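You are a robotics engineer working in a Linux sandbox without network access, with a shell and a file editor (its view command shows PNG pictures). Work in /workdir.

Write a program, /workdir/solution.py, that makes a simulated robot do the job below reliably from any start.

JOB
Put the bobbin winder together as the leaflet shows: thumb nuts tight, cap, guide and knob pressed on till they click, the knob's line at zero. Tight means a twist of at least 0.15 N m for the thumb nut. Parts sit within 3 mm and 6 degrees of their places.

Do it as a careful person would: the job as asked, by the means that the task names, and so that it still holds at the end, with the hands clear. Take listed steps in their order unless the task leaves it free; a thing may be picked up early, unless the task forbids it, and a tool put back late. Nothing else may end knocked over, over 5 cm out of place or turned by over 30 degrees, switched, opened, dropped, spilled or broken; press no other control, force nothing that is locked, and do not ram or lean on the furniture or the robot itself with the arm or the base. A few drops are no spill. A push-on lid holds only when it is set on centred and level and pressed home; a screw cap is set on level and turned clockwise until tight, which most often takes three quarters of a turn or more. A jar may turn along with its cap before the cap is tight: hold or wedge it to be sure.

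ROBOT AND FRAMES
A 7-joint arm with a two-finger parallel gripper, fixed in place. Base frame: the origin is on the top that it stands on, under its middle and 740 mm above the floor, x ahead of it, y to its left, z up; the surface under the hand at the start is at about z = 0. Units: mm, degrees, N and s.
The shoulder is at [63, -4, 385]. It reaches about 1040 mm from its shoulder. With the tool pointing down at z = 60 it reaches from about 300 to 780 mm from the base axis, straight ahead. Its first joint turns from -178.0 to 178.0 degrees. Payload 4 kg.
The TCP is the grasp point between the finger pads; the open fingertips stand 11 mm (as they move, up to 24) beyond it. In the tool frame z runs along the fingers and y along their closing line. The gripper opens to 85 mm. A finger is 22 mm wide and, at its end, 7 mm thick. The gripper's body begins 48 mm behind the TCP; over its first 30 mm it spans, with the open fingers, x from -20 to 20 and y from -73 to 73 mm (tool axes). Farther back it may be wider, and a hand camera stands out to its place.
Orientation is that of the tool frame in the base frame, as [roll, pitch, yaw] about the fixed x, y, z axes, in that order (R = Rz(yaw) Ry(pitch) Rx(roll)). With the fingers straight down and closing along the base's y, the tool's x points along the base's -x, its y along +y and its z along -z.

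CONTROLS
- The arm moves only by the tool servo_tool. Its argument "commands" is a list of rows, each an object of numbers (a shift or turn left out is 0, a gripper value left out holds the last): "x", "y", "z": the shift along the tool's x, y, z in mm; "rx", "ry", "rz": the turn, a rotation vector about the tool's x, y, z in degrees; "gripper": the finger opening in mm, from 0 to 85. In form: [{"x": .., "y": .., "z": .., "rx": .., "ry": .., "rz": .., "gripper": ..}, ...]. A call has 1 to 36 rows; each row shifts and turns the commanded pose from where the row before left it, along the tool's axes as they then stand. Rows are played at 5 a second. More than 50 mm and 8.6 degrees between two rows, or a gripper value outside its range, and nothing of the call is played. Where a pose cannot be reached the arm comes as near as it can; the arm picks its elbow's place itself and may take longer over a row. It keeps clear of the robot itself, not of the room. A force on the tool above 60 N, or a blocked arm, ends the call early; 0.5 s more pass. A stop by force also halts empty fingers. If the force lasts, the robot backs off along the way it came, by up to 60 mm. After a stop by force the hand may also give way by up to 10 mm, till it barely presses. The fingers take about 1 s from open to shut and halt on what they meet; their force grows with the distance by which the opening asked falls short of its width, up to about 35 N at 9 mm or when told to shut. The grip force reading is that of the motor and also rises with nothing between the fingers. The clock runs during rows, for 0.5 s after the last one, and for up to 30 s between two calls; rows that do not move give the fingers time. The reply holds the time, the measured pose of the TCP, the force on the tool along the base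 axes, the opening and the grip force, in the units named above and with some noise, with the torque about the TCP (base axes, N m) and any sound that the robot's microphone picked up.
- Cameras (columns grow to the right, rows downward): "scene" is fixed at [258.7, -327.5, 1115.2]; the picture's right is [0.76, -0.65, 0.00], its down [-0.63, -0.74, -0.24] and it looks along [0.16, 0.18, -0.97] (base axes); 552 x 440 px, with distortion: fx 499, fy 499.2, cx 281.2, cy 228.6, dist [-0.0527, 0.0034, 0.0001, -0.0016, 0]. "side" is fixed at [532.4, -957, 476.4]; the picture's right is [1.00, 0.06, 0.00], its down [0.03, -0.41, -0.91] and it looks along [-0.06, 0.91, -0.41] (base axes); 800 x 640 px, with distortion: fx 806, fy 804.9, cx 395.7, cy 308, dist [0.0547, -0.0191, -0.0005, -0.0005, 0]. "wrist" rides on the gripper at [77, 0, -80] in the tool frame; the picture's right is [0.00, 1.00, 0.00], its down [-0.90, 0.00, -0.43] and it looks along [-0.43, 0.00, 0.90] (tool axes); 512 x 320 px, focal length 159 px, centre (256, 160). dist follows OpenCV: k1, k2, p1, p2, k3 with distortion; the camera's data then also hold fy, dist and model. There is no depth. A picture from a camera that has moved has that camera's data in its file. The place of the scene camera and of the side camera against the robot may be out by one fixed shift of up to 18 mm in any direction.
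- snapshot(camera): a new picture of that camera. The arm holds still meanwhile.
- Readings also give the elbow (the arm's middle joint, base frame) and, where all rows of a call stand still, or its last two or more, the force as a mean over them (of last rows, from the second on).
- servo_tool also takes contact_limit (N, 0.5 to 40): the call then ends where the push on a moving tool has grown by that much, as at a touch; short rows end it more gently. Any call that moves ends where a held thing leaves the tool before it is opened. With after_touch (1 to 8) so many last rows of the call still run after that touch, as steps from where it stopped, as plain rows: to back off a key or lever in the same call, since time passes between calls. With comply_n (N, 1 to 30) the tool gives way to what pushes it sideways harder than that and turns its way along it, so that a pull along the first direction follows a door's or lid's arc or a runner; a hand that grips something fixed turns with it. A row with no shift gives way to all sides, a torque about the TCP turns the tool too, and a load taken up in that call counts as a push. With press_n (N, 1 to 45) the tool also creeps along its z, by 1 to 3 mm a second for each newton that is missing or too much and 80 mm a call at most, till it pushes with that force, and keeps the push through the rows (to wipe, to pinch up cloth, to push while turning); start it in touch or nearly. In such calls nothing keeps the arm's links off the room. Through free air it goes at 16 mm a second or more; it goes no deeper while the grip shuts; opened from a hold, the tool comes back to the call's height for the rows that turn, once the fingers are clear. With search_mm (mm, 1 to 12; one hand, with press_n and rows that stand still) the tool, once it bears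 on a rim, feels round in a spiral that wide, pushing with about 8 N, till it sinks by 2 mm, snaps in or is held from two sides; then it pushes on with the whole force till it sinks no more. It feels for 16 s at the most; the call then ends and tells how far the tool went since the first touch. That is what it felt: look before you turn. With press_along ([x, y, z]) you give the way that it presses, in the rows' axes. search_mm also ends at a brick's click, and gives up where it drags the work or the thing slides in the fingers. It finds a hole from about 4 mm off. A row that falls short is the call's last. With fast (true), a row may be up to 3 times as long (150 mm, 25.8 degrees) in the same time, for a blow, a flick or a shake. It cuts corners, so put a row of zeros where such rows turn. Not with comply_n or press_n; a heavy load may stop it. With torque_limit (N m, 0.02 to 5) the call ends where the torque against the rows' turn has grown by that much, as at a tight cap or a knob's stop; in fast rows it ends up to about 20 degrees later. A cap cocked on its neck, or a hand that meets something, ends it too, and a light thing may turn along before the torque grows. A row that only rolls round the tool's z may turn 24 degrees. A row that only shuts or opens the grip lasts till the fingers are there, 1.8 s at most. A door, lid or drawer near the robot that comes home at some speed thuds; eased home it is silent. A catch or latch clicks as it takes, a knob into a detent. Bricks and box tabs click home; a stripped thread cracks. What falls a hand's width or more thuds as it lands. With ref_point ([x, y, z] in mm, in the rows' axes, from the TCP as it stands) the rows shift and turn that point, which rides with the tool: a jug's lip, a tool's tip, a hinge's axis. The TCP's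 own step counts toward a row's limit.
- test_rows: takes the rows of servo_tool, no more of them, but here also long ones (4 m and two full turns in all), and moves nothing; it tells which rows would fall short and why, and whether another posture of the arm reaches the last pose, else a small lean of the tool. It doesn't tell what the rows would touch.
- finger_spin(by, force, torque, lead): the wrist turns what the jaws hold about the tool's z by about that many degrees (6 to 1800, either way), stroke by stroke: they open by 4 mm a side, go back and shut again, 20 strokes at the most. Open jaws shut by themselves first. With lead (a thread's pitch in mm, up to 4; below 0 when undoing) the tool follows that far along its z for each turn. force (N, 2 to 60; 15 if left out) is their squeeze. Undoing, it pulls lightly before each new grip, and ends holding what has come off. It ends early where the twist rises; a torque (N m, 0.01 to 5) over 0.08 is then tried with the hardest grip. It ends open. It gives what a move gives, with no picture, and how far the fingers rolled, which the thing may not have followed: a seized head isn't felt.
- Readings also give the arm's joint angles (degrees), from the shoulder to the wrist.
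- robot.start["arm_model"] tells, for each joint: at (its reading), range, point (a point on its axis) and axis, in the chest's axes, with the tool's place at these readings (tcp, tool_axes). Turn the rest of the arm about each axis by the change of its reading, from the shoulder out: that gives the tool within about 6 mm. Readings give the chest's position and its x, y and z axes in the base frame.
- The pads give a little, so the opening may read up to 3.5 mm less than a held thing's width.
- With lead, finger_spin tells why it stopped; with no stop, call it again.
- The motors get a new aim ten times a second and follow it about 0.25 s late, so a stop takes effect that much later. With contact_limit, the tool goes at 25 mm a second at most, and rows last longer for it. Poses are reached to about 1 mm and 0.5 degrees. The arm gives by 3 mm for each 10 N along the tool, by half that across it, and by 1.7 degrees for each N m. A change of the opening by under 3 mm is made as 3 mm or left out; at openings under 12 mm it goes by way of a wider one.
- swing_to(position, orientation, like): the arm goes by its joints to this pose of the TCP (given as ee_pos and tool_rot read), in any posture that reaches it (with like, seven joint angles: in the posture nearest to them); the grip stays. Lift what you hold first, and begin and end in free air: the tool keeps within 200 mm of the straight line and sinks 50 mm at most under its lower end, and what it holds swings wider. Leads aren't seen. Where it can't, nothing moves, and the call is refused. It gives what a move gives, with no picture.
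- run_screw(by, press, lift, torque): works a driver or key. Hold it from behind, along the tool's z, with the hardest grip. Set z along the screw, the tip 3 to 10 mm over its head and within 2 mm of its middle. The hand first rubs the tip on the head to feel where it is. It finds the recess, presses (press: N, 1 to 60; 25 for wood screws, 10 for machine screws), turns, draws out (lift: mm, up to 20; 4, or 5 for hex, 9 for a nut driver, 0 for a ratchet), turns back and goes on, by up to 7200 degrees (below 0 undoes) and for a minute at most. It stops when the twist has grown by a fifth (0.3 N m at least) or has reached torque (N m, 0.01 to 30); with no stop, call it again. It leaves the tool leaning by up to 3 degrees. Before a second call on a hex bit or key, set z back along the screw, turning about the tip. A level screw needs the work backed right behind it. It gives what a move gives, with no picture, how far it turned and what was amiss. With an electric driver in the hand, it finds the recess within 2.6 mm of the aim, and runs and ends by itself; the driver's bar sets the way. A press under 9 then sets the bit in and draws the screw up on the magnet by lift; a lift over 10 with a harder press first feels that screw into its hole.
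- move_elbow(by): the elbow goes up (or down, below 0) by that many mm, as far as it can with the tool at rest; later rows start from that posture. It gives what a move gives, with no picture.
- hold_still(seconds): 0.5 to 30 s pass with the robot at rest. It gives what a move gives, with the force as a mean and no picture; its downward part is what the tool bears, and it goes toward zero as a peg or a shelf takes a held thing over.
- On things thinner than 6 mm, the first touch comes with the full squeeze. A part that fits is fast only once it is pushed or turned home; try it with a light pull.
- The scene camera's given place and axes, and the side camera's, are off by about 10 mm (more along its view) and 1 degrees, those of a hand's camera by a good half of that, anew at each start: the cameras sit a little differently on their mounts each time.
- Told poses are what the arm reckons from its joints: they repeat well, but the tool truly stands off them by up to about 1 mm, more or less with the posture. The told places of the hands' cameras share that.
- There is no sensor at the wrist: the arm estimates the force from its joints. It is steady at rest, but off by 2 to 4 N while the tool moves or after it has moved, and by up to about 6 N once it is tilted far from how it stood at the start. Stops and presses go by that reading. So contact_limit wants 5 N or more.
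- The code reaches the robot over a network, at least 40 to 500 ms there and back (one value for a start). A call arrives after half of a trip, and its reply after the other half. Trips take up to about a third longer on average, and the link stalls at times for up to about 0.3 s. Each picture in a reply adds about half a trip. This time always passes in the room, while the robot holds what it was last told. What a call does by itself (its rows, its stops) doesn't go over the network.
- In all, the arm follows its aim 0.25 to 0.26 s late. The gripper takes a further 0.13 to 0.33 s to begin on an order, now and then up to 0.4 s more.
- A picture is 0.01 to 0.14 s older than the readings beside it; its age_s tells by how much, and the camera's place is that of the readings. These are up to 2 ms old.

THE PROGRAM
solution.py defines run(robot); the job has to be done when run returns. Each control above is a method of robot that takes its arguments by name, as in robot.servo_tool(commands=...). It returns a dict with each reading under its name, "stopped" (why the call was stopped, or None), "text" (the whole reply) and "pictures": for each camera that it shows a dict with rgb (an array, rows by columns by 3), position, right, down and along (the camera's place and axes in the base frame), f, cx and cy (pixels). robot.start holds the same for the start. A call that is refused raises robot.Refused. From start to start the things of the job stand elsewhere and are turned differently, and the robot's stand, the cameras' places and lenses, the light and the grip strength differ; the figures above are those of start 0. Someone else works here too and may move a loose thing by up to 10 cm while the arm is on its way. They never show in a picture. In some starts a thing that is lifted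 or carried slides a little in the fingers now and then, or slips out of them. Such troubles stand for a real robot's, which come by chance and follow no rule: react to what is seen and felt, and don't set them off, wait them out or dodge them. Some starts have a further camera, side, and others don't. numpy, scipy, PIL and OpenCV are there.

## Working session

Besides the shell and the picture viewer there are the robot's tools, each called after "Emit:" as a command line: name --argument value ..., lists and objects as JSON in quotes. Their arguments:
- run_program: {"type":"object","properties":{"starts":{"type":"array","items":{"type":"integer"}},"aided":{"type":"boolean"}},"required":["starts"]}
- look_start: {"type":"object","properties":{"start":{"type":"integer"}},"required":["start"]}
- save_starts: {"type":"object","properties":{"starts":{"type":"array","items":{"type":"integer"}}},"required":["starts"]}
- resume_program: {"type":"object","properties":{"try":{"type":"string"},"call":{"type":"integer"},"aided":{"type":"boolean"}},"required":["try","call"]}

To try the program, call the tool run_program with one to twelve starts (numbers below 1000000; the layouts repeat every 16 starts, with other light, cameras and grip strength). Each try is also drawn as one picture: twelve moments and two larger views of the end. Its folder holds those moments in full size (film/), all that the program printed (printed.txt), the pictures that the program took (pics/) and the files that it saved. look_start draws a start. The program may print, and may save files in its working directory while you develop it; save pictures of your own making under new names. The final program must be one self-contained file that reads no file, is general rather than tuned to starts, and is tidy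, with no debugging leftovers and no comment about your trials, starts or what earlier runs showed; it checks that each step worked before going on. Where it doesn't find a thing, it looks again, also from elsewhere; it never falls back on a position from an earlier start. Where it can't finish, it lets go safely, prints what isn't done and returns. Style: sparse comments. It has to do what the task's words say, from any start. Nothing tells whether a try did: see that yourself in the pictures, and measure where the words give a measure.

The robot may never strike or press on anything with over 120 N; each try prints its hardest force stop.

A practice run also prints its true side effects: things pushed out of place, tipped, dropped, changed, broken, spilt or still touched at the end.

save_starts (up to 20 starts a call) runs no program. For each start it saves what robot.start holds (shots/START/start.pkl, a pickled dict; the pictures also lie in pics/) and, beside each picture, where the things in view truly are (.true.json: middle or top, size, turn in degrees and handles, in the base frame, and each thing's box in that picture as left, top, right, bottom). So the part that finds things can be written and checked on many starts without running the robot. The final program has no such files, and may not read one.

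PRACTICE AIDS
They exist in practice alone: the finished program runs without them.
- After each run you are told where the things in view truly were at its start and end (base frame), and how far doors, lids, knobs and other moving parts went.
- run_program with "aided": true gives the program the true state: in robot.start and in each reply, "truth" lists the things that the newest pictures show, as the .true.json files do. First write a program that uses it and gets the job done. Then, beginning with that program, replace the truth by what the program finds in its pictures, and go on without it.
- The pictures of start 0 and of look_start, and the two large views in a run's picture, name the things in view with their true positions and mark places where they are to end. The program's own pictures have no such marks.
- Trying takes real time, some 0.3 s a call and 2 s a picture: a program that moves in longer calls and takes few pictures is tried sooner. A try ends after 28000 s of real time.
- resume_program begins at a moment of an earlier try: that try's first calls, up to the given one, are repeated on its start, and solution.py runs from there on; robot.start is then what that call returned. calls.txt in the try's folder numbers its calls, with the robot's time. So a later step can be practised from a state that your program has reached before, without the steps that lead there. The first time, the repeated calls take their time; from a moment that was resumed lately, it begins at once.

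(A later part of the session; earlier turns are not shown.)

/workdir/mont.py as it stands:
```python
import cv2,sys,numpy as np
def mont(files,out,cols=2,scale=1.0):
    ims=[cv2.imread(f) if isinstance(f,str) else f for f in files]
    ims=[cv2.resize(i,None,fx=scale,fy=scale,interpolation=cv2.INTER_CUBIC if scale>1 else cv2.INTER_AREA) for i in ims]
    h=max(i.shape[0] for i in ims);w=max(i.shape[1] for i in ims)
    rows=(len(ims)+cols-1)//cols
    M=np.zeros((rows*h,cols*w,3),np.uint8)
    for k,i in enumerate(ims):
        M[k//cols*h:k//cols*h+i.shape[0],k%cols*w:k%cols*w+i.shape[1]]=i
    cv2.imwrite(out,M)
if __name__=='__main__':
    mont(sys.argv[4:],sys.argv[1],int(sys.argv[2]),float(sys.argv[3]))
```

```bash
cd /workdir && cat src/j_job.py; cat dev.py inhand.py show.py; ls runs runs/013*
```

```text
# ---------------------------------------------------------------- the work

class Grasp:
    """A part between the fingers; hold is its pose in the tool's frame."""

    def __init__(self, hand, part, hold, width):
        self.hand, self.part, self.kind, self.width = hand, part, part.kind, width
        self.hold = self.taken = hold

    @property
    def pose(self):
        return self.hand.tool @ self.hold

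    def measure(self, view):
        """Finds how the part now sits: as it was taken, unless it has clearly slid or swung."""
        kind, axes = self.kind, view.tool[:3, :3]
        pads = view.tool @ frame([0, 0, fingertip(self.width) - 5])

        def fitted(pose, slide, swing):
            return refine([view], kind.shape, pose, (1.2 * slide, 0.8, 0.7 * slide, 0.7, swing, 2), axes=axes,
                          pivot=apply(inv(pose), pads[:3, 3]))

        pose, quality = fitted(view.tool @ self.taken, 1, 1)
        starts = [pads @ frame(rotation=turn([0, angle, 0])) @ inv(pads) @ pose for angle in range(-32, 33, 4)]
        if kind.period and not kind.square:
            starts += [pose @ frame(yaw=angle) for angle in range(-20, 21, 5)]
        shifts = level_grid(12, 1)[:, [0, 2, 1]] @ axes.T
        guesses = sorted((best_shift([view], kind.shape, start, shifts) for start in starts), key=lambda guess: -guess[1])
        slid, better = max((fitted(guess, 2, 3) for guess, _ in guesses[:4]), key=lambda fit: fit[1])
        off = lambda p: np.r_[apply(inv(view.tool) @ p, kind.centre) - apply(self.taken, kind.centre), turn_of(inv(view.tool) @ p @ inv(self.taken))].round(1)  #DBG
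        print('   measure', round(quality, 2), off(pose), '|', round(better, 2), off(slid), 'SLID' * bool(better > quality + 0.08))  #DBG
        if better > quality + 0.08:
            pose, quality, self.taken = slid, better, inv(view.tool) @ slid
        self.hold = inv(view.tool) @ pose
        if kind.soft and quality * colour_match(view, kind, pose) < 0.1:
            raise Lost('the part is no longer seen between the fingers')


class Job:
    """Takes the parts one by one and fits them."""
    PROBES = [(0, 0), (0, 0), (1.2, 0), (-1.2, 0), (0, 1.2), (0, -1.2), (2.2, 0), (-2.2, 0)]

    def __init__(self, robot):
        self.hand, self.bench = Hand(robot), Bench()
        self.scout = Scout(self.hand, self.bench)
        self.grasp, self.way_out, self.opening = None, [], 85.0

    def go(self, move):
        """Swings to where a move begins."""
        load = self.grasp and (self.grasp.kind.shape, self.grasp.hold)
        self.hand.travel(move.there[0][0], move.joints, self.scout.space(), load)

    def withdraw(self):
        way, self.way_out = self.way_out, []
        if way:
            self.hand.glide(*between(self.hand.aim, way[0], 10, np.inf)[:2], *way)

    def plan(self, part, method, *arguments):
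        plans = (method(Planner(self.scout, part, fine), *arguments) for fine in (False, True))
        return next(filter(None, plans), None)

    def reach_for(self, step):
        """Brings the open hand over a part for this step; returns the part and how to take it."""
        hand, bench = self.hand, self.bench
        for _ in range(5):
            if not bench.candidates():
                self.scout.search()
            if not bench.candidates():
                raise Trouble('it was not found')
            plans = ((part, self.plan(part, Planner.pick, step)) for part in bench.candidates())
            part, pick = next((plan for plan in plans if plan[1]), (bench.candidates()[0], None))
            planned = part.pose
            if pick is None:
                views = self.scout.views_of(part.centre, 200, 110, 2)
                bench.review(part, views)
                bench.scan(views)
                continue
            print(step.kind.name, 't', hand.reply['time'], part.on, part.centre.round(), 'lean', lean_of(part.pose).round(), 'tilt', np.degrees(np.arcsin(pick.tool[2, 0])).round(), 'cost', round(pick.cost, 1), 'stage' * (pick.stance is not None))  #DBG
            hand.grip(pick.opening)
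            self.go(pick)
            views = [hand.look()]
            bench.review(part, views)
            bench.scan(views)
            if part in bench.candidates():
                moved, turned = apart(planned, part.pose, part.kind.centre)
                if moved < 8 and turned < 12:
                    return part, pick.carried(part.pose @ inv(planned))
        raise Trouble('there is no way to take it')

    def take(self, part, pick):
        hand, kind, planned = self.hand, part.kind, part.pose
        self.way_out, self.opening = [pick.there[0][0]], pick.opening
        part.misses.append(pick.tool)
        views = [hand.view]
        if hand.glide(backed(pick.tool, BACK_OFF - 10), backed(pick.tool, 4), step=5, contact_limit=8):
            raise Trouble('the fingers met something')
        views.append(hand.look())
        score, pose = judge(views, kind, planned, self.bench.things(part), (2, 2, 0.6, 0, 0, 4))
        print('   near', round(score, 2), (pose[:3, 3] - planned[:3, 3]).round(1), pose[2, 3].round(1))  #DBG
        pick = pick.carried(pose @ inv(planned))
        hand.glide(pick.tool, step=1.5, contact_limit=8)
        hold = inv(hand.tool) @ pick.pose
        hand.grip(pick.width - 4.5 if kind.soft else 0)
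        if not pick.width - 6 < hand.gap < pick.width + 2.5:
            raise Trouble('the part is not between the fingers')
        hand.holding = hand.gap
        part.misses.pop()
        part.put(pick.pose, 'hand')
        self.grasp = Grasp(hand, part, shifted(hold, [0, -apply(hold, kind.shape.middle)[1], 0]), pick.width)
        self.way_out = pick.back[0][1:]

    def let_go(self, pose, on):
        hand = self.hand
        self.grasp.part.put(pose, on)
        self.grasp, self.way_out = None, [backed(hand.tool, BACK_OFF)]
        hand.grip(self.opening)
        self.withdraw()

    def set_down(self, step, stance):
        hand, grasp = self.hand, self.grasp
        place = self.plan(grasp.part, Planner.staging, step, grasp.hold, grasp.width, stance)
        if place is None:
            raise Trouble('there is no place to set it down')
        self.go(place)
        grasp.measure(hand.look())
        self.opening = place.opening
        hand.glide(shifted(place.pose, 8 * UP) @ inv(grasp.hold), step=5, contact_limit=8)
        hand.glide(shifted(place.pose, -2 * UP) @ inv(grasp.hold), step=1, contact_limit=6)
        self.let_go(grasp.kind.resting(place.pose[:3, :3], apply(grasp.pose, grasp.kind.centre) * [1, 1, 0]), 'nothing')

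    def sight(self, step):
        """Measures the held part and its seat in one picture; returns the pose of the seat."""
        view, grasp, bench = self.hand.look(), self.grasp, self.bench
        grasp.measure(view)
        held = [(grasp.kind.shape, grasp.pose)]
        bench.track_housing([view], held)
        return bench.housing @ step.seat

    def hover(self, step):
        """Brings the held part over its pin; returns the move that fits it."""
        grasp = self.grasp
        for _ in range(3):
            hold, housing = grasp.hold, self.bench.housing
            place = self.plan(grasp.part, Planner.fitting, step, hold, grasp.width)
            if place is None:
                break
            self.go(place)
            self.sight(step)
            changes = np.array([apart(hold, grasp.hold), apart(housing, self.bench.housing)])
            if (changes < [4, 5]).all():
                return place
        raise Trouble('the part cannot be fitted as it is held')

    def thread(self, step):
        """Gets the held part on to its pin, or into its socket, and down to its seat."""
        hand, grasp = self.hand, self.grasp
        place = self.hover(step)
        seat = self.bench.housing @ step.seat
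        yaw = heading((inv(seat) @ place.pose)[:, 0])
        yaw = round(yaw / step.kind.period) * step.kind.period if step.kind.period else yaw
        lowest = place.pose[2, 3] - seat[2, 3] + step.height
        self.opening = place.opening
        probes, twists = iter(self.PROBES), iter((0, 2.5, -2.5, 5, -5))
        probe, twist = next(probes), next(twists)

        def at(height):
            aside = turn([0, 0, heading(hand.tool[:, 1]) + 90]) @ [*probe, 0]
            return shifted(seat @ frame((height - step.height) * UP, yaw=yaw + twist), aside) @ inv(grasp.hold)

        def height():
            return grasp.pose[2, 3] - seat[2, 3] + step.height

        hand.glide(at(step.entry + 9), step=5, contact_limit=8)
        while True:
            seat = self.sight(step)
            self.way_out = [at(step.entry + HOVER)]
            hand.glide(at(step.entry + 6), at(step.entry + 3), step=3, contact_limit=8)
            before = np.array(hand.reply['contact_force'])  #DBG
            stopped = hand.glide(at(step.threaded - 1), step=1.5, contact_limit=10)
            print('   enter', probe, twist, 'BLOCKED' * bool(stopped), round(height() - step.entry, 1), 'off', (inv(seat) @ grasp.pose)[:2, 3].round(1), 'dF', (turn([0, 0, -heading(hand.tool[:, 1]) - 90]) @ (hand.reply['contact_force'] - before)).round(1))  #DBG
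            if not stopped or height() < step.threaded:
                break
            if height() > step.entry - 5:
                probe = next(probes, None)
            else:
                twist = next(twists, None)
            if probe is None or twist is None:
                raise Trouble('the part does not go on')
            hand.glide(shifted(hand.tool, (step.entry + 9 - height()) * UP), step=4)
        probe = (0, 0) if step.fit == 'loose' and max(map(abs, probe)) > 2 else probe
        if step.fit != 'screw':
            for _ in range(2):
                if height() > lowest + 4:
                    hand.glide(at(lowest + 3), step=4, contact_limit=10)
        stopped = hand.glide(at(lowest - 1 if step.fit != 'screw' else step.entry - 8), step=1, contact_limit=6)
        print('   down', bool(stopped), round(height(), 1), 'want', round(lowest, 1))  #DBG
        return seat @ frame(yaw=yaw)

    def press_home(self, step):
        """Presses the held part on till it clicks."""
        hand, part = self.hand, self.grasp.part
        for force in (20, 30, 40):
            if not hand.clicked:
                hand.press_down(force, 3)
                print('   press', force, hand.clicked, self.grasp.pose[2, 3].round(1))  #DBG
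        part.fast |= hand.clicked
        hand.glide(shifted(hand.tool, 0.08 * max(hand.reply['contact_force'][2], 0) * UP), step=1)

    def tighten(self):
        """Spins the held nut down till it takes the twist."""
        hand, part = self.hand, self.grasp.part
        hand.holding = None
        for _ in range(6):
            stopped = hand.call('finger_spin', by=900, force=15, torque=0.25, lead=1.0)
            print('   spun', stopped, hand.tool[:3, 3], hand.reply['text'].splitlines()[-4:])  #DBG
            if stopped:
                part.fast = True
                return

    def inspect(self, part, step):
        """Looks at a part that was left on its pin; tells whether it is home."""
        bench, kind = self.bench, part.kind
        views = [self.hand.look()]
        bench.track_housing(views)
        seat = bench.housing @ step.seat
        yaw = heading((inv(seat) @ part.pose)[:, 0])
        others = bench.things(part)
        start = seat @ frame(yaw=yaw)
        score, pose = judge(views, kind, start, others, (0.5, 0.5, 2, 0, 0, 4))
        shifts = np.arange(-4, step.entry - step.height + 2, 0.5)[:, None] * UP
        high = judge(views, kind, best_shift(views, kind.shape, start, shifts, others)[0], others, (0.5, 0.5, 2, 0, 0, 4))
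        if high[0] > score + 0.1:
            score, pose = high
        off = inv(seat) @ pose
        askew = abs((heading(off[:, 0]) + kind.period / 2) % kind.period - kind.period / 2) if kind.period else 0
        print('   inspect', round(score, 2), off[:3, 3].round(1), round(askew, 1), '|', round(high[0], 2), (high[1] - seat)[2, 3].round(1), part.fast)  #DBG
        part.put(pose, 'pin')
        return off[2, 3] < 2.6 and askew < 4 and (part.fast or step.fit == 'loose')

    def advance(self, step):
        """Takes the part for this step and brings it one stage on."""
        hand = self.hand
        part, pick = self.reach_for(step)
        on_pin, hand.clicked = part.on == 'pin', False
        self.take(part, pick)
        if on_pin:
            pose = self.grasp.pose
            if step.fit == 'screw':
                self.tighten()
            elif step.fit == 'loose':
                seat = self.bench.housing @ step.seat
                hand.glide(shifted(hand.tool, (seat[2, 3] - pose[2, 3]) * UP), step=2, contact_limit=12)
        else:
            if hand.glide(self.way_out[0], step=4, contact_limit=15):
                raise Trouble('the part does not come away')
            self.withdraw()
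            self.grasp.measure(hand.look())
            if pick.stance is not None:
                return self.set_down(step, pick.stance)
            pose = self.thread(step)
        if step.fit == 'click':
            self.press_home(step)
        self.let_go(pose, 'pin')
        if self.inspect(part, step):
            self.bench.mount(part)

    def recover(self, trouble):
        """Gets the hand empty and into free air."""
        hand, bench, grasp = self.hand, self.bench, self.grasp
        if isinstance(trouble, Lost):
            bench.parts.remove(grasp.part)
            self.grasp, below = None, grasp.pose[:3, 3] * [1, 1, 0]
            self.withdraw()
            hand.grip(60)
            hand.wait(2)
            bench.scan([hand.look()])
            self.scout.search(below)
        elif grasp:
            self.withdraw()
            self.set_down(bench.steps[0], np.eye(3))
        else:
            hand.grip(self.opening)
            self.withdraw()

    def do(self, step):
        trouble = None
        for _ in range(12):
            checkpoint(self) if trouble is None else None  #DBG
            try:
                if trouble:
                    trouble = self.recover(trouble)
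                else:
                    self.advance(step)
            except Trouble as error:
                print('   TROUBLE', self.hand.reply['time'], error)  #DBG
                trouble = error
            if step not in self.bench.steps:
                return
        raise trouble or Trouble('it does not go home')

    def assemble(self):
        if self.bench.housing is None:
            self.scout.survey()
            self.scout.search()
        while self.bench.steps:
            self.do(self.bench.steps[0])


def run(robot):
    Job(robot).assemble()
import glob,pickle
import numpy as np, cv2
np.set_printoptions(precision=2,suppress=True,linewidth=200)
def source(): return '\n\n'.join(open(f).read() for f in sorted(glob.glob('/workdir/src/*.py')))
exec(compile(source(),'lib','exec'))
from mont import mont
def draw(view,items,scale=3,crop=None,others=()):
    im=cv2.resize(view.rgb[...,::-1].astype(np.uint8),None,fx=scale,fy=scale,interpolation=cv2.INTER_CUBIC)
    for shape,pose in items:
        o=Outline(view,shape,pose,others,1.5)
        if not len(o.points): continue
        t,w=o.find(pose,1); m=abs(o.misses(pose,t))
        for u,ww,mm in zip((o.pixels(pose)+.5)*scale-.5,w,m):
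            cv2.circle(im,(int(u[0]*16),int(u[1]*16)),12,(0,255,0) if ww>0 and mm<.6 else (0,0,255),-1,cv2.LINE_AA,4)
    if crop is not None:
        u=view.project(np.array(crop[0],float)); h=crop[1]
        im=cv2.getRectSubPix(im,(2*h*scale,2*h*scale),tuple(float(a) for a in (np.round(u)*scale)))
    return im
def fit_dims(make,p0,data,sig=None,reaches=(3,2,1.5,1,1,1),verbose=True):
    """make(params, k)-> (shape,pose) for data item k=(view,others)"""
    names=list(p0); x=np.array([p0[n] for n in names],float); x0=x.copy()
    for reach in reaches:
        A=[];B=[];Wt=[]
        for k,(v,oth) in enumerate(data):
            sh,pose=make(dict(zip(names,x)),k); o=Outline(v,sh,pose,oth,1.5)
            if len(o.points)<4: continue
            t,w=o.find(pose,reach); r=o.misses(pose,t); eye=apply(inv(pose),v.eye)
            def segs(s): return [(p.low,p.high) for p in s.pieces],s.marks
            # express each point by its nearest model segment
            def allsegs(s):
                a=[];b=[]
                for p in s.pieces:
                    a+=[p.high,p.low,p.low]; b+=[np.roll(p.high,-1,0),p.high,np.roll(p.low,-1,0)]
                for m in s.marks: a.append(m); b.append(np.roll(m,-1,0))
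                return np.vstack(a),np.vstack(b)
            a,b=allsegs(sh); d=b-a; s=np.clip(((o.points[:,None]-a)*d).sum(-1)/np.maximum((d*d).sum(-1),1e-9),0,1)
            i=norm(a+s[...,None]*d-o.points[:,None],axis=-1).argmin(1); s=s[np.arange(len(i)),i][:,None]
            J=[]
            for j in range(len(x)):
                y=x.copy(); y[j]+=.05; s2,p2=make(dict(zip(names,y)),k); a,b=allsegs(s2)
                J.append((((v.project(apply(p2,a[i]*(1-s)+b[i]*s))-t)*o.normals).sum(1)-r)/.05)
            A.append(np.array(J).T);B.append(r);Wt.append(w)
        A=np.vstack(A);B=np.concatenate(B);Wt=np.concatenate(Wt); dx=np.zeros(len(x))
        for _ in range(5):
            w=Wt/(1+((B+A@dx)/(.3*reach))**2); H=A.T@(w[:,None]*A)+np.eye(len(x))*.05
            dx=-np.linalg.solve(H,A.T@(w*B)+.05*(x-x0))
        x+=dx
    sd=np.sqrt(np.diag(inv(H)))*.3
    if verbose: print(' '.join(f'{n}={a:.2f}({s:.2f})' for n,a,s in zip(names,x,sd)),'| q %.2f med %.2f'%(np.mean((Wt>0)&(abs(B)<.6)),np.median(abs(B[Wt>0]))))
    return dict(zip(names,x))
from dev import *
import sys
def load(run):
    run=glob.glob(f'/workdir/runs/{run}*')[0]; LOG,state=pickle.load(open(run+'/views.pkl','rb'))
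    for e in LOG: e['view']=lambda e=e: View(e['picture'],state['camera'],state['mount'],e['tool'],e['gap'],state['wood'])
    return LOG,state
if __name__=='__main__':
    LOG,state=load(sys.argv[1]); rows=[]
    for step in map(int,sys.argv[2].split(',')):
        idx=[i for i,e in enumerate(LOG) if e['step']==step and e['hold'] is not None][:3]; kind=STEPS[step].kind
        hold=LOG[idx[0]]['hold']; ims=[]
        v=LOG[idx[0]-1]['view'](); c=apply(v.tool@hold,kind.centre)-4*v.tool[:3,2]*-1
        ims.append(draw(v,[],5,(c,28)))
        for k,i in enumerate(idx):
            v=LOG[i]['view'](); c=apply(v.tool@hold,kind.centre)
            if k==0: ims.append(draw(v,[],5,(c,28)))
            ims.append(draw(v,[(kind.shape,v.tool@hold)],5,(c,28)))
        rows+=ims+[ims[0]*0]*(5-len(ims))
    mont(rows,'v/show.png',5)
"""python show.py RUN t0 t1 [scale] [cols] [crop]: montage of wrist pictures of a run between two times"""
import sys,pickle,glob,numpy as np,cv2
run=glob.glob(f'/workdir/runs/{sys.argv[1]}*')[0]; LOG,state=pickle.load(open(run+'/views.pkl','rb'))
t0,t1=float(sys.argv[2]),float(sys.argv[3]); sc=float(sys.argv[4]) if len(sys.argv)>4 else 1; cols=int(sys.argv[5]) if len(sys.argv)>5 else 3
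crop=int(sys.argv[6]) if len(sys.argv)>6 else 0
ims=[]
for e in LOG:
    if t0<=e['time']<=t1:
        im=np.asarray(e['picture']['rgb'])[...,2::-1].copy()
        if crop: im=im[max(0,195-crop):195+crop,256-crop:256+crop]
        im=cv2.resize(im,None,fx=sc,fy=sc,interpolation=cv2.INTER_CUBIC)
        cv2.putText(im,f"{e['time']:.0f} g{e['gap']:.0f}",(3,14),0,.5,(0,255,255),1); ims.append(im)
while len(ims)%cols: ims.append(ims[0]*0)
cv2.imwrite('/workdir/v/show.png',np.vstack([np.hstack(ims[i:i+cols]) for i in range(0,len(ims),cols)])); print(len(ims))
runs:
002_start7
004_start0
005_start0
006_start0
007_start0
008_start1
008_start10
008_start11
008_start12
008_start2
008_start3
008_start4
008_start5
008_start6
008_start7
008_start8
008_start9
009_start0
009_start7
010_start1
010_start10
010_start13
010_start15
010_start2
010_start3
010_start4
010_start5
010_start6
011_start3
012_start3
013_start0
013_start3
013_start8

runs/013_start0:
calls.txt
film
film.png
log.txt
pics
printed.txt
solution.py
state_00216.1.pkl
state_00259.5.pkl
state_00298.4.pkl
state_00338.3.pkl
state_00385.0.pkl
state_00431.7.pkl
state_00477.2.pkl
state_00496.4.pkl
state_00539.3.pkl
state_00745.9.pkl
state_00789.1.pkl
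state_00834.8.pkl
state_00880.5.pkl
state_00923.3.pkl
state_00962.5.pkl
state_01161.3.pkl
trace.txt
views.pkl

runs/013_start3:
calls.txt
film
film.png
log.txt
pics
printed.txt
solution.py
state_00157.2.pkl
state_00198.5.pkl
state_00236.7.pkl
state_00276.8.pkl
state_00487.6.pkl
state_00655.2.pkl
state_00779.2.pkl
state_00939.9.pkl
state_01078.2.pkl
trace.txt
views.pkl

runs/013_start8:
calls.txt
film
film.png
log.txt
pics
printed.txt
solution.py
state_00156.4.pkl
state_00202.9.pkl
state_00241.8.pkl
state_00284.0.pkl
state_00321.6.pkl
state_00361.9.pkl
state_00397.9.pkl
state_00435.4.pkl
state_00635.2.pkl
state_00685.7.pkl
state_00735.7.pkl
state_00791.3.pkl
state_00837.0.pkl
state_00875.3.pkl
state_01153.1.pkl
state_01294.1.pkl
state_01426.4.pkl
state_01704.5.pkl
state_01846.2.pkl
trace.txt
views.pkl
```

```bash
cd /workdir && for r in 013_start8; do echo == $r; grep -v "track\|  new\|gone" runs/$r/log.txt | cut -c1-210; done
```

```text
== 013_start8
base t 156.4 nothing [ 254. -204.    5.] lean 0.0 tilt -20.0 cost 0.4 
   review {'base': 0.78, 'bar': 0.22} [ 254.2 -204.1    4.4]
   near 0.77 [-0.5  0.6 -0.2] -0.6
   measure 0.78 [-0.2 -0.1 -0.2  0.2  1.2 -0.5] | 0.79 [ 0.2 -0.1 -0.7  0.3  1.8 -0.9] 
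   measure 0.78 [-0.6  0.1  0.3  0.1  1.1 -0.2] | 0.79 [-0.9  0.1  0.6  0.1  1.2 -0.3] 
   measure 0.83 [-0.7  0.1  0.3  0.1  1.2 -0.1] | 0.84 [-0.9  0.1  0.7  0.1  1.3 -0.3] 
   enter (0, 0) 0  -1.7 off [0.2 0. ] dF [-2.4  1.   8.7]
   down False 53.7 want 53.5
   inspect 0.87 [-0.   0.1 -1.5] 0 | 0.86 -1.6 False
washer t 202.9 rack [371. 102.  26.] lean 0.0 tilt -10.0 cost 0.3 
   review {'washer': 0.75} [371.5 102.7  25.4]
   near 0.77 [-0.2 -0.2 -0.2] 23.8
   measure 0.7 [-0.4  0.   0.5  0.   1.1 -0.1] | 0.83 [-3.6 -0.2  4.3 -0.  -0.2  0.1] SLID
   measure 0.82 [ 0.  -0.2 -0.   0.2 -0.2 -0.2] | 0.82 [-1.5 -0.2  1.8  0.3 -2.9 -0.3] 
   measure 0.85 [-0.1  0.   0.1 -0.1  0.1  0. ] | 0.85 [-1.7 -0.   2.1 -0.1 -1.8  0.1] 
   enter (0, 0) 0  -4.5 off [-0.1 -0.3] dF [ 0.1 -0.3  2. ]
   down True 97.9 want 64.4
   inspect 0.04 [-0.1  0.1  1.2] 0 | 0.05 3.1 False
disc t 241.8 rack [329. 144.  25.] lean 0.0 tilt -20.0 cost 0.4 
   review {'disc': 0.85} [329.  144.5  25.5]
   near 0.78 [-0.4 -0.1 -0.3] 23.7
   measure 0.57 [-0.8 -0.6  0.   0.2  0.8 -0.7] | 0.7 [ 0.4 -0.4 -2.   0.1  5.  -0.6] SLID
   measure 0.69 [ 0.   0.1 -0.   0.1 -0.1 -0.3] | 0.8 [-6.   0.3  8.9 -0.1 -8.6  0. ] SLID
   measure 0.79 [-0.  -0.2  0.1 -0.   0.4  0.2] | 0.79 [ 0.7 -0.1 -0.9 -0.   1.2  0.2] 
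   measure 0.7 [-0.2 -0.1  0.1  0.   0.4  0.1] | 0.65 [ 5.1 -0.  -7.6  0.   7.5  0.1] 
   enter (0, 0) 0  -5.4 off [-0.2 -0.4] dF [-0.4  0.3  1.1]
   down False 67.0 want 66.3
   inspect 0.01 [-0.   0.   1.6] 0 | 0.02 0.3 False
disc t 284.0 rack [244. 229.  25.] lean 0.0 tilt -20.0 cost 0.4 
   review {'disc': 0.8} [243.8 229.6  25.4]
   near 0.8 [-0.4  0.  -0.4] 23.4
   measure 0.73 [-1.  -0.2  0.1 -0.2  0.8  0.7] | 0.77 [-3.8 -0.4  3.6 -0.5 -0.7  1.6] 
   measure 0.67 [-0.3  0.1  0.2 -0.1  0.4  0.1] | 0.73 [-0.8 -0.1 -0.1 -0.1  3.7  0.2] 
   measure 0.71 [-0.6  0.1  0.3 -0.   0.8  0.3] | 0.78 [-5.4 -0.2  6.3 -0.  -2.2  0.4] 
   enter (0, 0) 0  -2.0 off [ 0.1 -0.3] dF [-1.7  0.1  8.4]
   down False 75.0 want 75.6
   inspect 0.0 [0. 0. 0.] 0 | 0.0 -4.0 False
washer t 321.6 rack [285. 187.  25.] lean 0.0 tilt -20.0 cost 0.4 
   review {'washer': 0.71} [286.5 186.9  25.5]
   near 0.64 [-0.2  0.2 -0.1] 23.9
   measure 0.69 [-0.6 -0.6  0.1  0.2  0.5 -0.5] | 0.76 [-5.  -0.5  5.8  0.3 -2.3 -0.8] 
   measure 0.77 [-0.2  0.2  0.3  0.   0.8 -0. ] | 0.85 [-7.4 -0.3  9.3  0.  -4.2  0.5] 
   measure 0.68 [-0.1 -0.1  0.2  0.1  0.  -0.3] | 0.79 [-4.5 -0.4  5.6  0.2 -3.6 -0.4] SLID
   enter (0, 0) 0  -4.1 off [ 0.1 -0.2] dF [1.  0.2 2.4]
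   down True 96.1 want 78.1
   inspect 0.01 [-0.1 -0.  -0. ] 0 | 0.0 -4.0 False
spring t 361.9 nothing [438.   3.   7.] lean 0.0 tilt -10.0 cost 0.3 
   review {'spring': 0.74, 'collar': 0.46, 'bobbin': 0.14, 'knob': 0.34} [437.4   2.7   7.4]
   near 0.76 [0.  0.2 0.2] -0.4
   measure 0.77 [-0.   0.1  0.2  0.  -0.3 -0. ] | 0.82 [-1.   0.1  1.3  0.  -1.7 -0. ] 
   measure 0.68 [-0.1  0.1  0.5 -0.1 -0.2  0.1] | 0.74 [-1.3  0.   1.8 -0.1 -1.   0.2] 
   measure 0.71 [ 0.  -0.1  0.1 -0.1 -0.6  0.1] | 0.73 [-0.3 -0.1  0.4 -0.1 -1.5  0.2] 
   enter (0, 0) 0  -6.3 off [ 0.1 -0.3] dF [-0.2  0.   1.3]
   down False 74.8 want 75.9
   inspect 0.0 [-0.3  0.   1.6] 0 | 0.0 1.5 False
nut t 397.9 nothing [201. 105.   9.] lean 0.0 tilt -30.0 cost 0.6 
   review {'nut': 0.8, 'holder': 0.43} [201.2 104.3   8.5]
   near 0.84 [-0.2 -0.2 -0.1] -0.3
   measure 0.7 [ 0.2  0.2 -0.2  0.1 -0.5 -0.2] | 0.73 [ 0.7  0.3 -0.8  0.2 -1.6 -0.6] 
   measure 0.81 [-0.1  0.1 -0.  -0.1  0.4  0.3] | 0.84 [ 0.1  0.2 -0.3 -0.1  2.3  0.4] 
   measure 0.78 [-0.1  0.   0.1  0.   0.3 -0. ] | 0.77 [ 0.6  0.1 -0.7 -0.   0.5  0.1] 
   enter (0, 0) 0  -5.7 off [0.1 0.7] dF [-0.8  0.1  0.2]
   down False 97.5 want 92.1
   inspect 0.74 [0.1 0.3 5.8] 0 | 0.74 5.8 False
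nut t 435.4 pin [ 526. -144.  107.] lean 0.0 tilt 0.0 cost 0.0 
   review {'nut': 0.69} [ 526.2 -143.1  106.9]
   near 0.72 [ 1.3 -0.4 -0.3] 98.0
   spun None [ 526.9 -143.6  123.2] ['chest position: [0.1, -0.2, 384.7]', 'chest axes: [[1.0, 0.0, 0.0], [0.0, 1.0, 0.0], [0.0, 0.0, 1.0]]', 'fingers rolled: 900.0', 'strokes: 6']
   spun None [ 527.7 -143.6  122.2] ['chest position: [0.1, -0.2, 384.7]', 'chest axes: [[1.0, 0.0, 0.0], [0.0, 1.0, 0.0], [0.0, 0.0, 1.0]]', 'fingers rolled: 840.0', 'strokes: 6']
   spun the twist at the wrist rose to the torque asked for [ 526.5 -143.2  121.1] ['chest axes: [[1.0, 0.0, 0.0], [0.0, 1.0, 0.0], [0.0, 0.0, 1.0]]', 'fingers rolled: 399.0', 'strokes: 5', 'stopped: the twist 
   inspect 0.77 [ 0.2 -0.1 -1.4] 0 | 0.77 -1.4 True
collar t 635.2 nothing [ 591. -350.    4.] lean 0.0 tilt 0.0 cost 0.0 
   review {'spring': 0.18, 'collar': 0.84, 'bobbin': 0.09, 'knob': 0.44} [ 591.5 -350.8    4.3]
   near 0.8 [-0.  -0.1 -0.1] -0.7
   measure 0.54 [-1.   0.2  1.   0.   0.9  0.1] | 0.76 [ -3.5  -0.    5.4   0.1 -30.5   0.4] SLID
   measure 0.74 [ 0.  -0.  -0.1  0.  -0.3  0.2] | 0.75 [-0.4 -0.   0.4  0.  -1.9  0.2] 
   measure 0.74 [ 0.  -0.  -0.1  0.  -0.3  0.2] | 0.76 [-0.4  0.   0.3  0.  -2.   0.1] 
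   enter (0, 0) 0  -5.6 off [0.2 0.1] dF [ 0.9 -0.2  0.9]
   down True 78.0 want 53.6
   inspect 0.0 [ 0.5  0.3 -2.6] 0 | 0.0 -5.4 False
bobbin t 685.7 nothing [ 319. -345.    6.] lean 0.0 tilt 10.0 cost 0.1 
   review {'collar': 0.07, 'bobbin': 0.63} [ 318.4 -345.1    5.8]
   near 0.67 [0.4 0.3 0. ] 0.4
   measure 0.62 [-0.2  0.2  0.6 -0.1  0.  -0.3] | 0.87 [-2.9 -0.1  3.4  0.  -4.4  0.2] SLID
   measure 0.78 [-0.   0.1 -0.7  0.  -0.5 -0.1] | 0.81 [ 0.5  0.1 -1.4 -0.  -2.2 -0.2] 
   measure 0.77 [ 0.   0.1 -0.7 -0.  -0.7 -0.1] | 0.84 [ 5.4  0.2 -6.3 -0.1  6.  -0.2] 
   enter (0, 0) 0  -3.5 off [ 0.2 -0.4] dF [0.6 1.4 4.2]
   down False 63.7 want 64.1
   inspect 0.0 [ 0.3  0.5 -1.2] 0 | 0.0 -3.9 False
cap t 735.7 nothing [ 615. -403.    6.] lean 0.0 tilt 0.0 cost 0.0 
   review {'cap': 0.78} [ 615.3 -403.1    6.1]
   near 0.8 [ 0.3 -0.   0.3] 0.0
   measure 0.82 [-0.3  0.1  0.3  0.1  0.1  0.1] | 0.89 [-1.   0.1  1.4  0.1  3.2  0. ] 
   measure 0.8 [-0.4  0.1  0.3 -0.  -0.4  0. ] | 0.9 [-1.9  0.   1.7 -0.1 -1.9 -0.1] SLID
   measure 0.87 [-0.1 -0.1  0.1 -0.1 -0.2 -0.1] | 0.87 [-0.2 -0.1  0.2 -0.1 -0.5 -0.1] 
   enter (0, 0) 0  -4.4 off [-0.6 -0.4] dF [-1.8 -0.3  1.5]
   down False 74.7 want 75.3
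   press 20 True 71.0
   inspect 0.73 [ 0.1 -0.1 -0.5] 0 | 0.72 -0.6 True
lever t 791.3 nothing [395. -36.   4.] lean 0.0 tilt 10.0 cost 0.5 
   review {'lever': 0.84} [394.8 -35.9   4.5]
   near 0.78 [-0.   0.5  0.4] 0.0
   measure 0.73 [0.  0.1 0.5 0.  0.3 0.1] | 0.74 [-1.9  0.   3.3  0.1 -6.  -0.1] 
   measure 0.71 [ 0.6  0.3  0.4 -0.2  0.9 -0.5] | 0.73 [ 0.8  0.4  0.2 -0.3  1.6 -0.6] 
   measure 0.72 [ 0.7  0.3  0.2  0.   0.8 -0. ] | 0.75 [ 0.8  0.3  0.1  0.   1.2 -0.1] 
   enter (0, 0) 0  -19.7 off [1.  0.1] dF [-0.3  1.1  0.5]
   down False 64.1 want 63.2
   inspect 0.74 [-0.1  0.6 -0.1] 0.5 | 0.74 0.3 False
nut t 837.0 nothing [ 635. -303.    9.] lean 0.0 tilt 0.0 cost 0.0 
   review {'nut': 0.82, 'holder': 0.2} [ 635.9 -302.     8.5]
   near 0.74 [-0.   0.1 -0.2] -0.3
   measure 0.89 [-0.2  0.   0.1 -0.1  0.1 -0.1] | 0.89 [-0.5  0.   0.3 -0.1  0.1 -0.1] 
   measure 0.81 [-0.7  0.   0.6  0.   0.5  0. ] | 0.86 [-1.9 -0.   2.1  0.1 -1.6  0.1] 
   measure 0.83 [-0.2  0.   0.3 -0.   0.2 -0. ] | 0.85 [-0.9 -0.1  0.9 -0.   0.4  0. ] 
   enter (0, 0) 0  -5.9 off [-0.2  0.3] dF [ 0.6 -0.4 -0.5]
   down True 79.2 want 73.9
   inspect 0.74 [0.1 0.6 3.4] 0 | 0.72 4.7 False
nut t 875.3 pin [539. -28.  86.] lean 0.0 tilt 0.0 cost 0.0 
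   review {'nut': 0.1} [539.5 -28.5  86.3]
nut t 999.3 nothing [483.   7.  12.] lean 90.0 tilt 0.0 cost 2.2 stage
   review {'nut': 0.03} [486.3   1.3  12.1]
   TROUBLE 1150.4 it was not found
   TROUBLE 1291.8 it was not found
   TROUBLE 1424.1 it was not found
nut t 1548.2 nothing [577.  36.   9.] lean 0.0 tilt 0.0 cost 0.0 
   review {'nut': 0.03, 'holder': 0.01} [575.6  39.4   8.6]
   TROUBLE 1701.7 it was not found
   TROUBLE 1843.9 it was not found
nut t 1967.6 nothing [476.   5.  12.] lean 90.0 tilt 10.0 cost 1.9 stage
   review {'nut': 0.03} [477.7   0.5  12.1]
   TROUBLE 2165.3 it was not found
Traceback (most recent call last):
  File "solution.py", line 1951, in run
    try: job.assemble()
         ~~~~~~~~~~~~^^
  File "solution.py", line 1908, in assemble
    self.do(self.bench.steps[0])
    ~~~~~~~^^^^^^^^^^^^^^^^^^^^^
  File "solution.py", line 1901, in do
    raise trouble or Trouble('it does not go home')
  File "solution.py", line 1895, in do
    self.advance(step)
    ~~~~~~~~~~~~^^^^^^
  File "solution.py", line 1845, in advance
    part, pick = self.reach_for(step)
                 ~~~~~~~~~~~~~~^^^^^^
  File "solution.py", line 1671, in reach_for
    raise Trouble('it was not found')
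<run_path>.Trouble: it was not found
```

View /workdir/runs/013_start8/film.png

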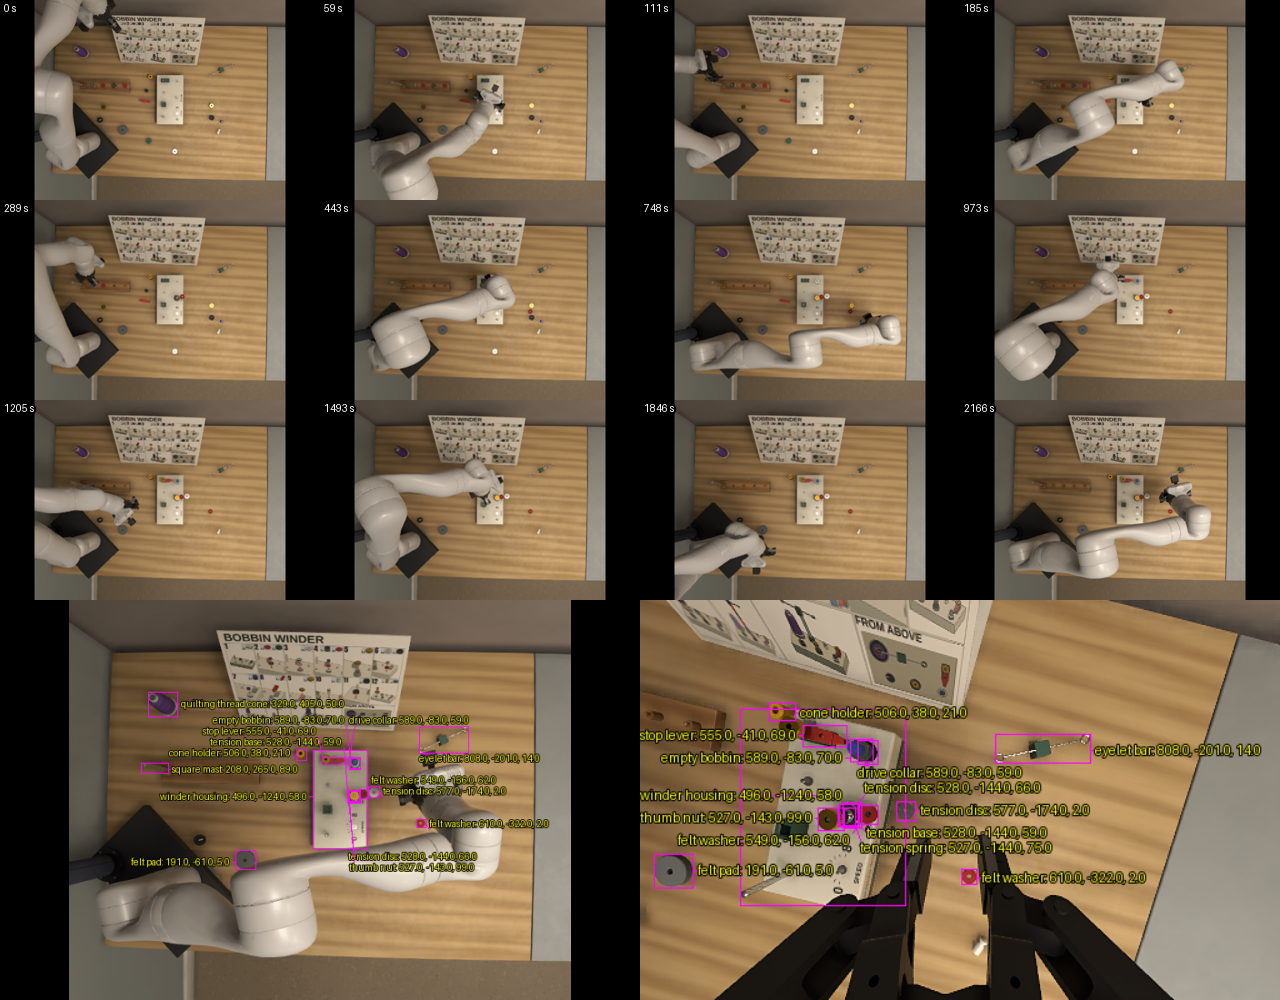

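```bash
cd /workdir && python show.py 013_start8 855 900 2.5 3 80 && cp v/show.png v/a.png && python show.py 013_start8 655 740 2.5 4 70 && awk '$1>858 && $1<885' runs/013_start8/trace.txt | cut -c1-220
```

```text
6
12
861.0 swing_to 0 {} [539.6, -28.3, 139.5] F [-0.4, 0.1, -0.7] M [-0.09, 0.19, 0.17] gap 25.0 28.2 None []
862.2 hold_still 0 {'seconds': 0.5} [539.5, -28.1, 139.1] F [-0.5, 0.3, -1.1] M [-0.09, 0.4, 0.21] gap 25.0 27.7 None []
863.9 servo_tool 4 {'contact_limit': 8} [540.2, -27.3, 122.6] F [-0.7, 0.1, -0.6] M [0.11, -0.03, 0.06] gap 25.0 27.9 None []
865.1 hold_still 0 {'seconds': 0.5} [540.3, -27.0, 123.0] F [-0.9, -0.1, -0.6] M [0.18, -0.06, -0.04] gap 25.0 27.3 None []
866.8 servo_tool 4 {'contact_limit': 8} [539.5, -28.1, 117.0] F [-0.8, 0.4, 0.1] M [-0.08, -0.01, 0.15] gap 25.0 27.9 None []
868.7 servo_tool 6 {'contact_limit': 10} [539.4, -27.7, 108.0] F [-0.3, -0.1, -0.4] M [0.11, 0.2, 0.09] gap 25.0 27.6 None []
870.0 servo_tool 3 {'contact_limit': 6} [539.0, -27.3, 107.0] F [-0.2, 0.6, 0.3] M [0.02, 0.06, 0.11] gap 25.0 27.9 stopped in row 3: the force on the tool changed by as much as was asked; the commanded pos []
871.2 servo_tool 1 {} [540.0, -28.2, 106.7] F [0.2, 0.4, -0.1] M [-0.15, 0.26, 0.03] gap 35.8 0.0 None []
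872.8 servo_tool 5 {} [539.5, -27.2, 182.4] F [-0.5, 0.7, -1.2] M [-0.06, 0.17, 0.16] gap 35.8 0.1 None []
874.0 hold_still 0 {'seconds': 0.5} [539.6, -27.4, 182.2] F [-0.6, 0.5, -1.4] M [-0.03, 0.22, 0.12] gap 35.8 0.0 None []
875.3 hold_still 0 {'seconds': 0.5} [539.6, -27.4, 182.3] F [-0.8, 0.6, -1.4] M [-0.05, 0.19, 0.11] gap 35.8 0.1 None []
876.7 servo_tool 1 {} [539.6, -27.4, 182.2] F [-0.6, 0.5, -1.4] M [-0.04, 0.22, 0.11] gap 40.0 0.0 None []
882.8 swing_to 0 {} [539.0, -27.9, 180.2] F [-0.1, 0.7, 0.3] M [-0.07, 0.16, -0.11] gap 40.0 0.1 None []
884.0 hold_still 0 {'seconds': 0.5} [539.1, -27.8, 180.2] F [-0.4, 0.8, 0.4] M [-0.07, 0.13, -0.11] gap 40.0 0.0 None []
```

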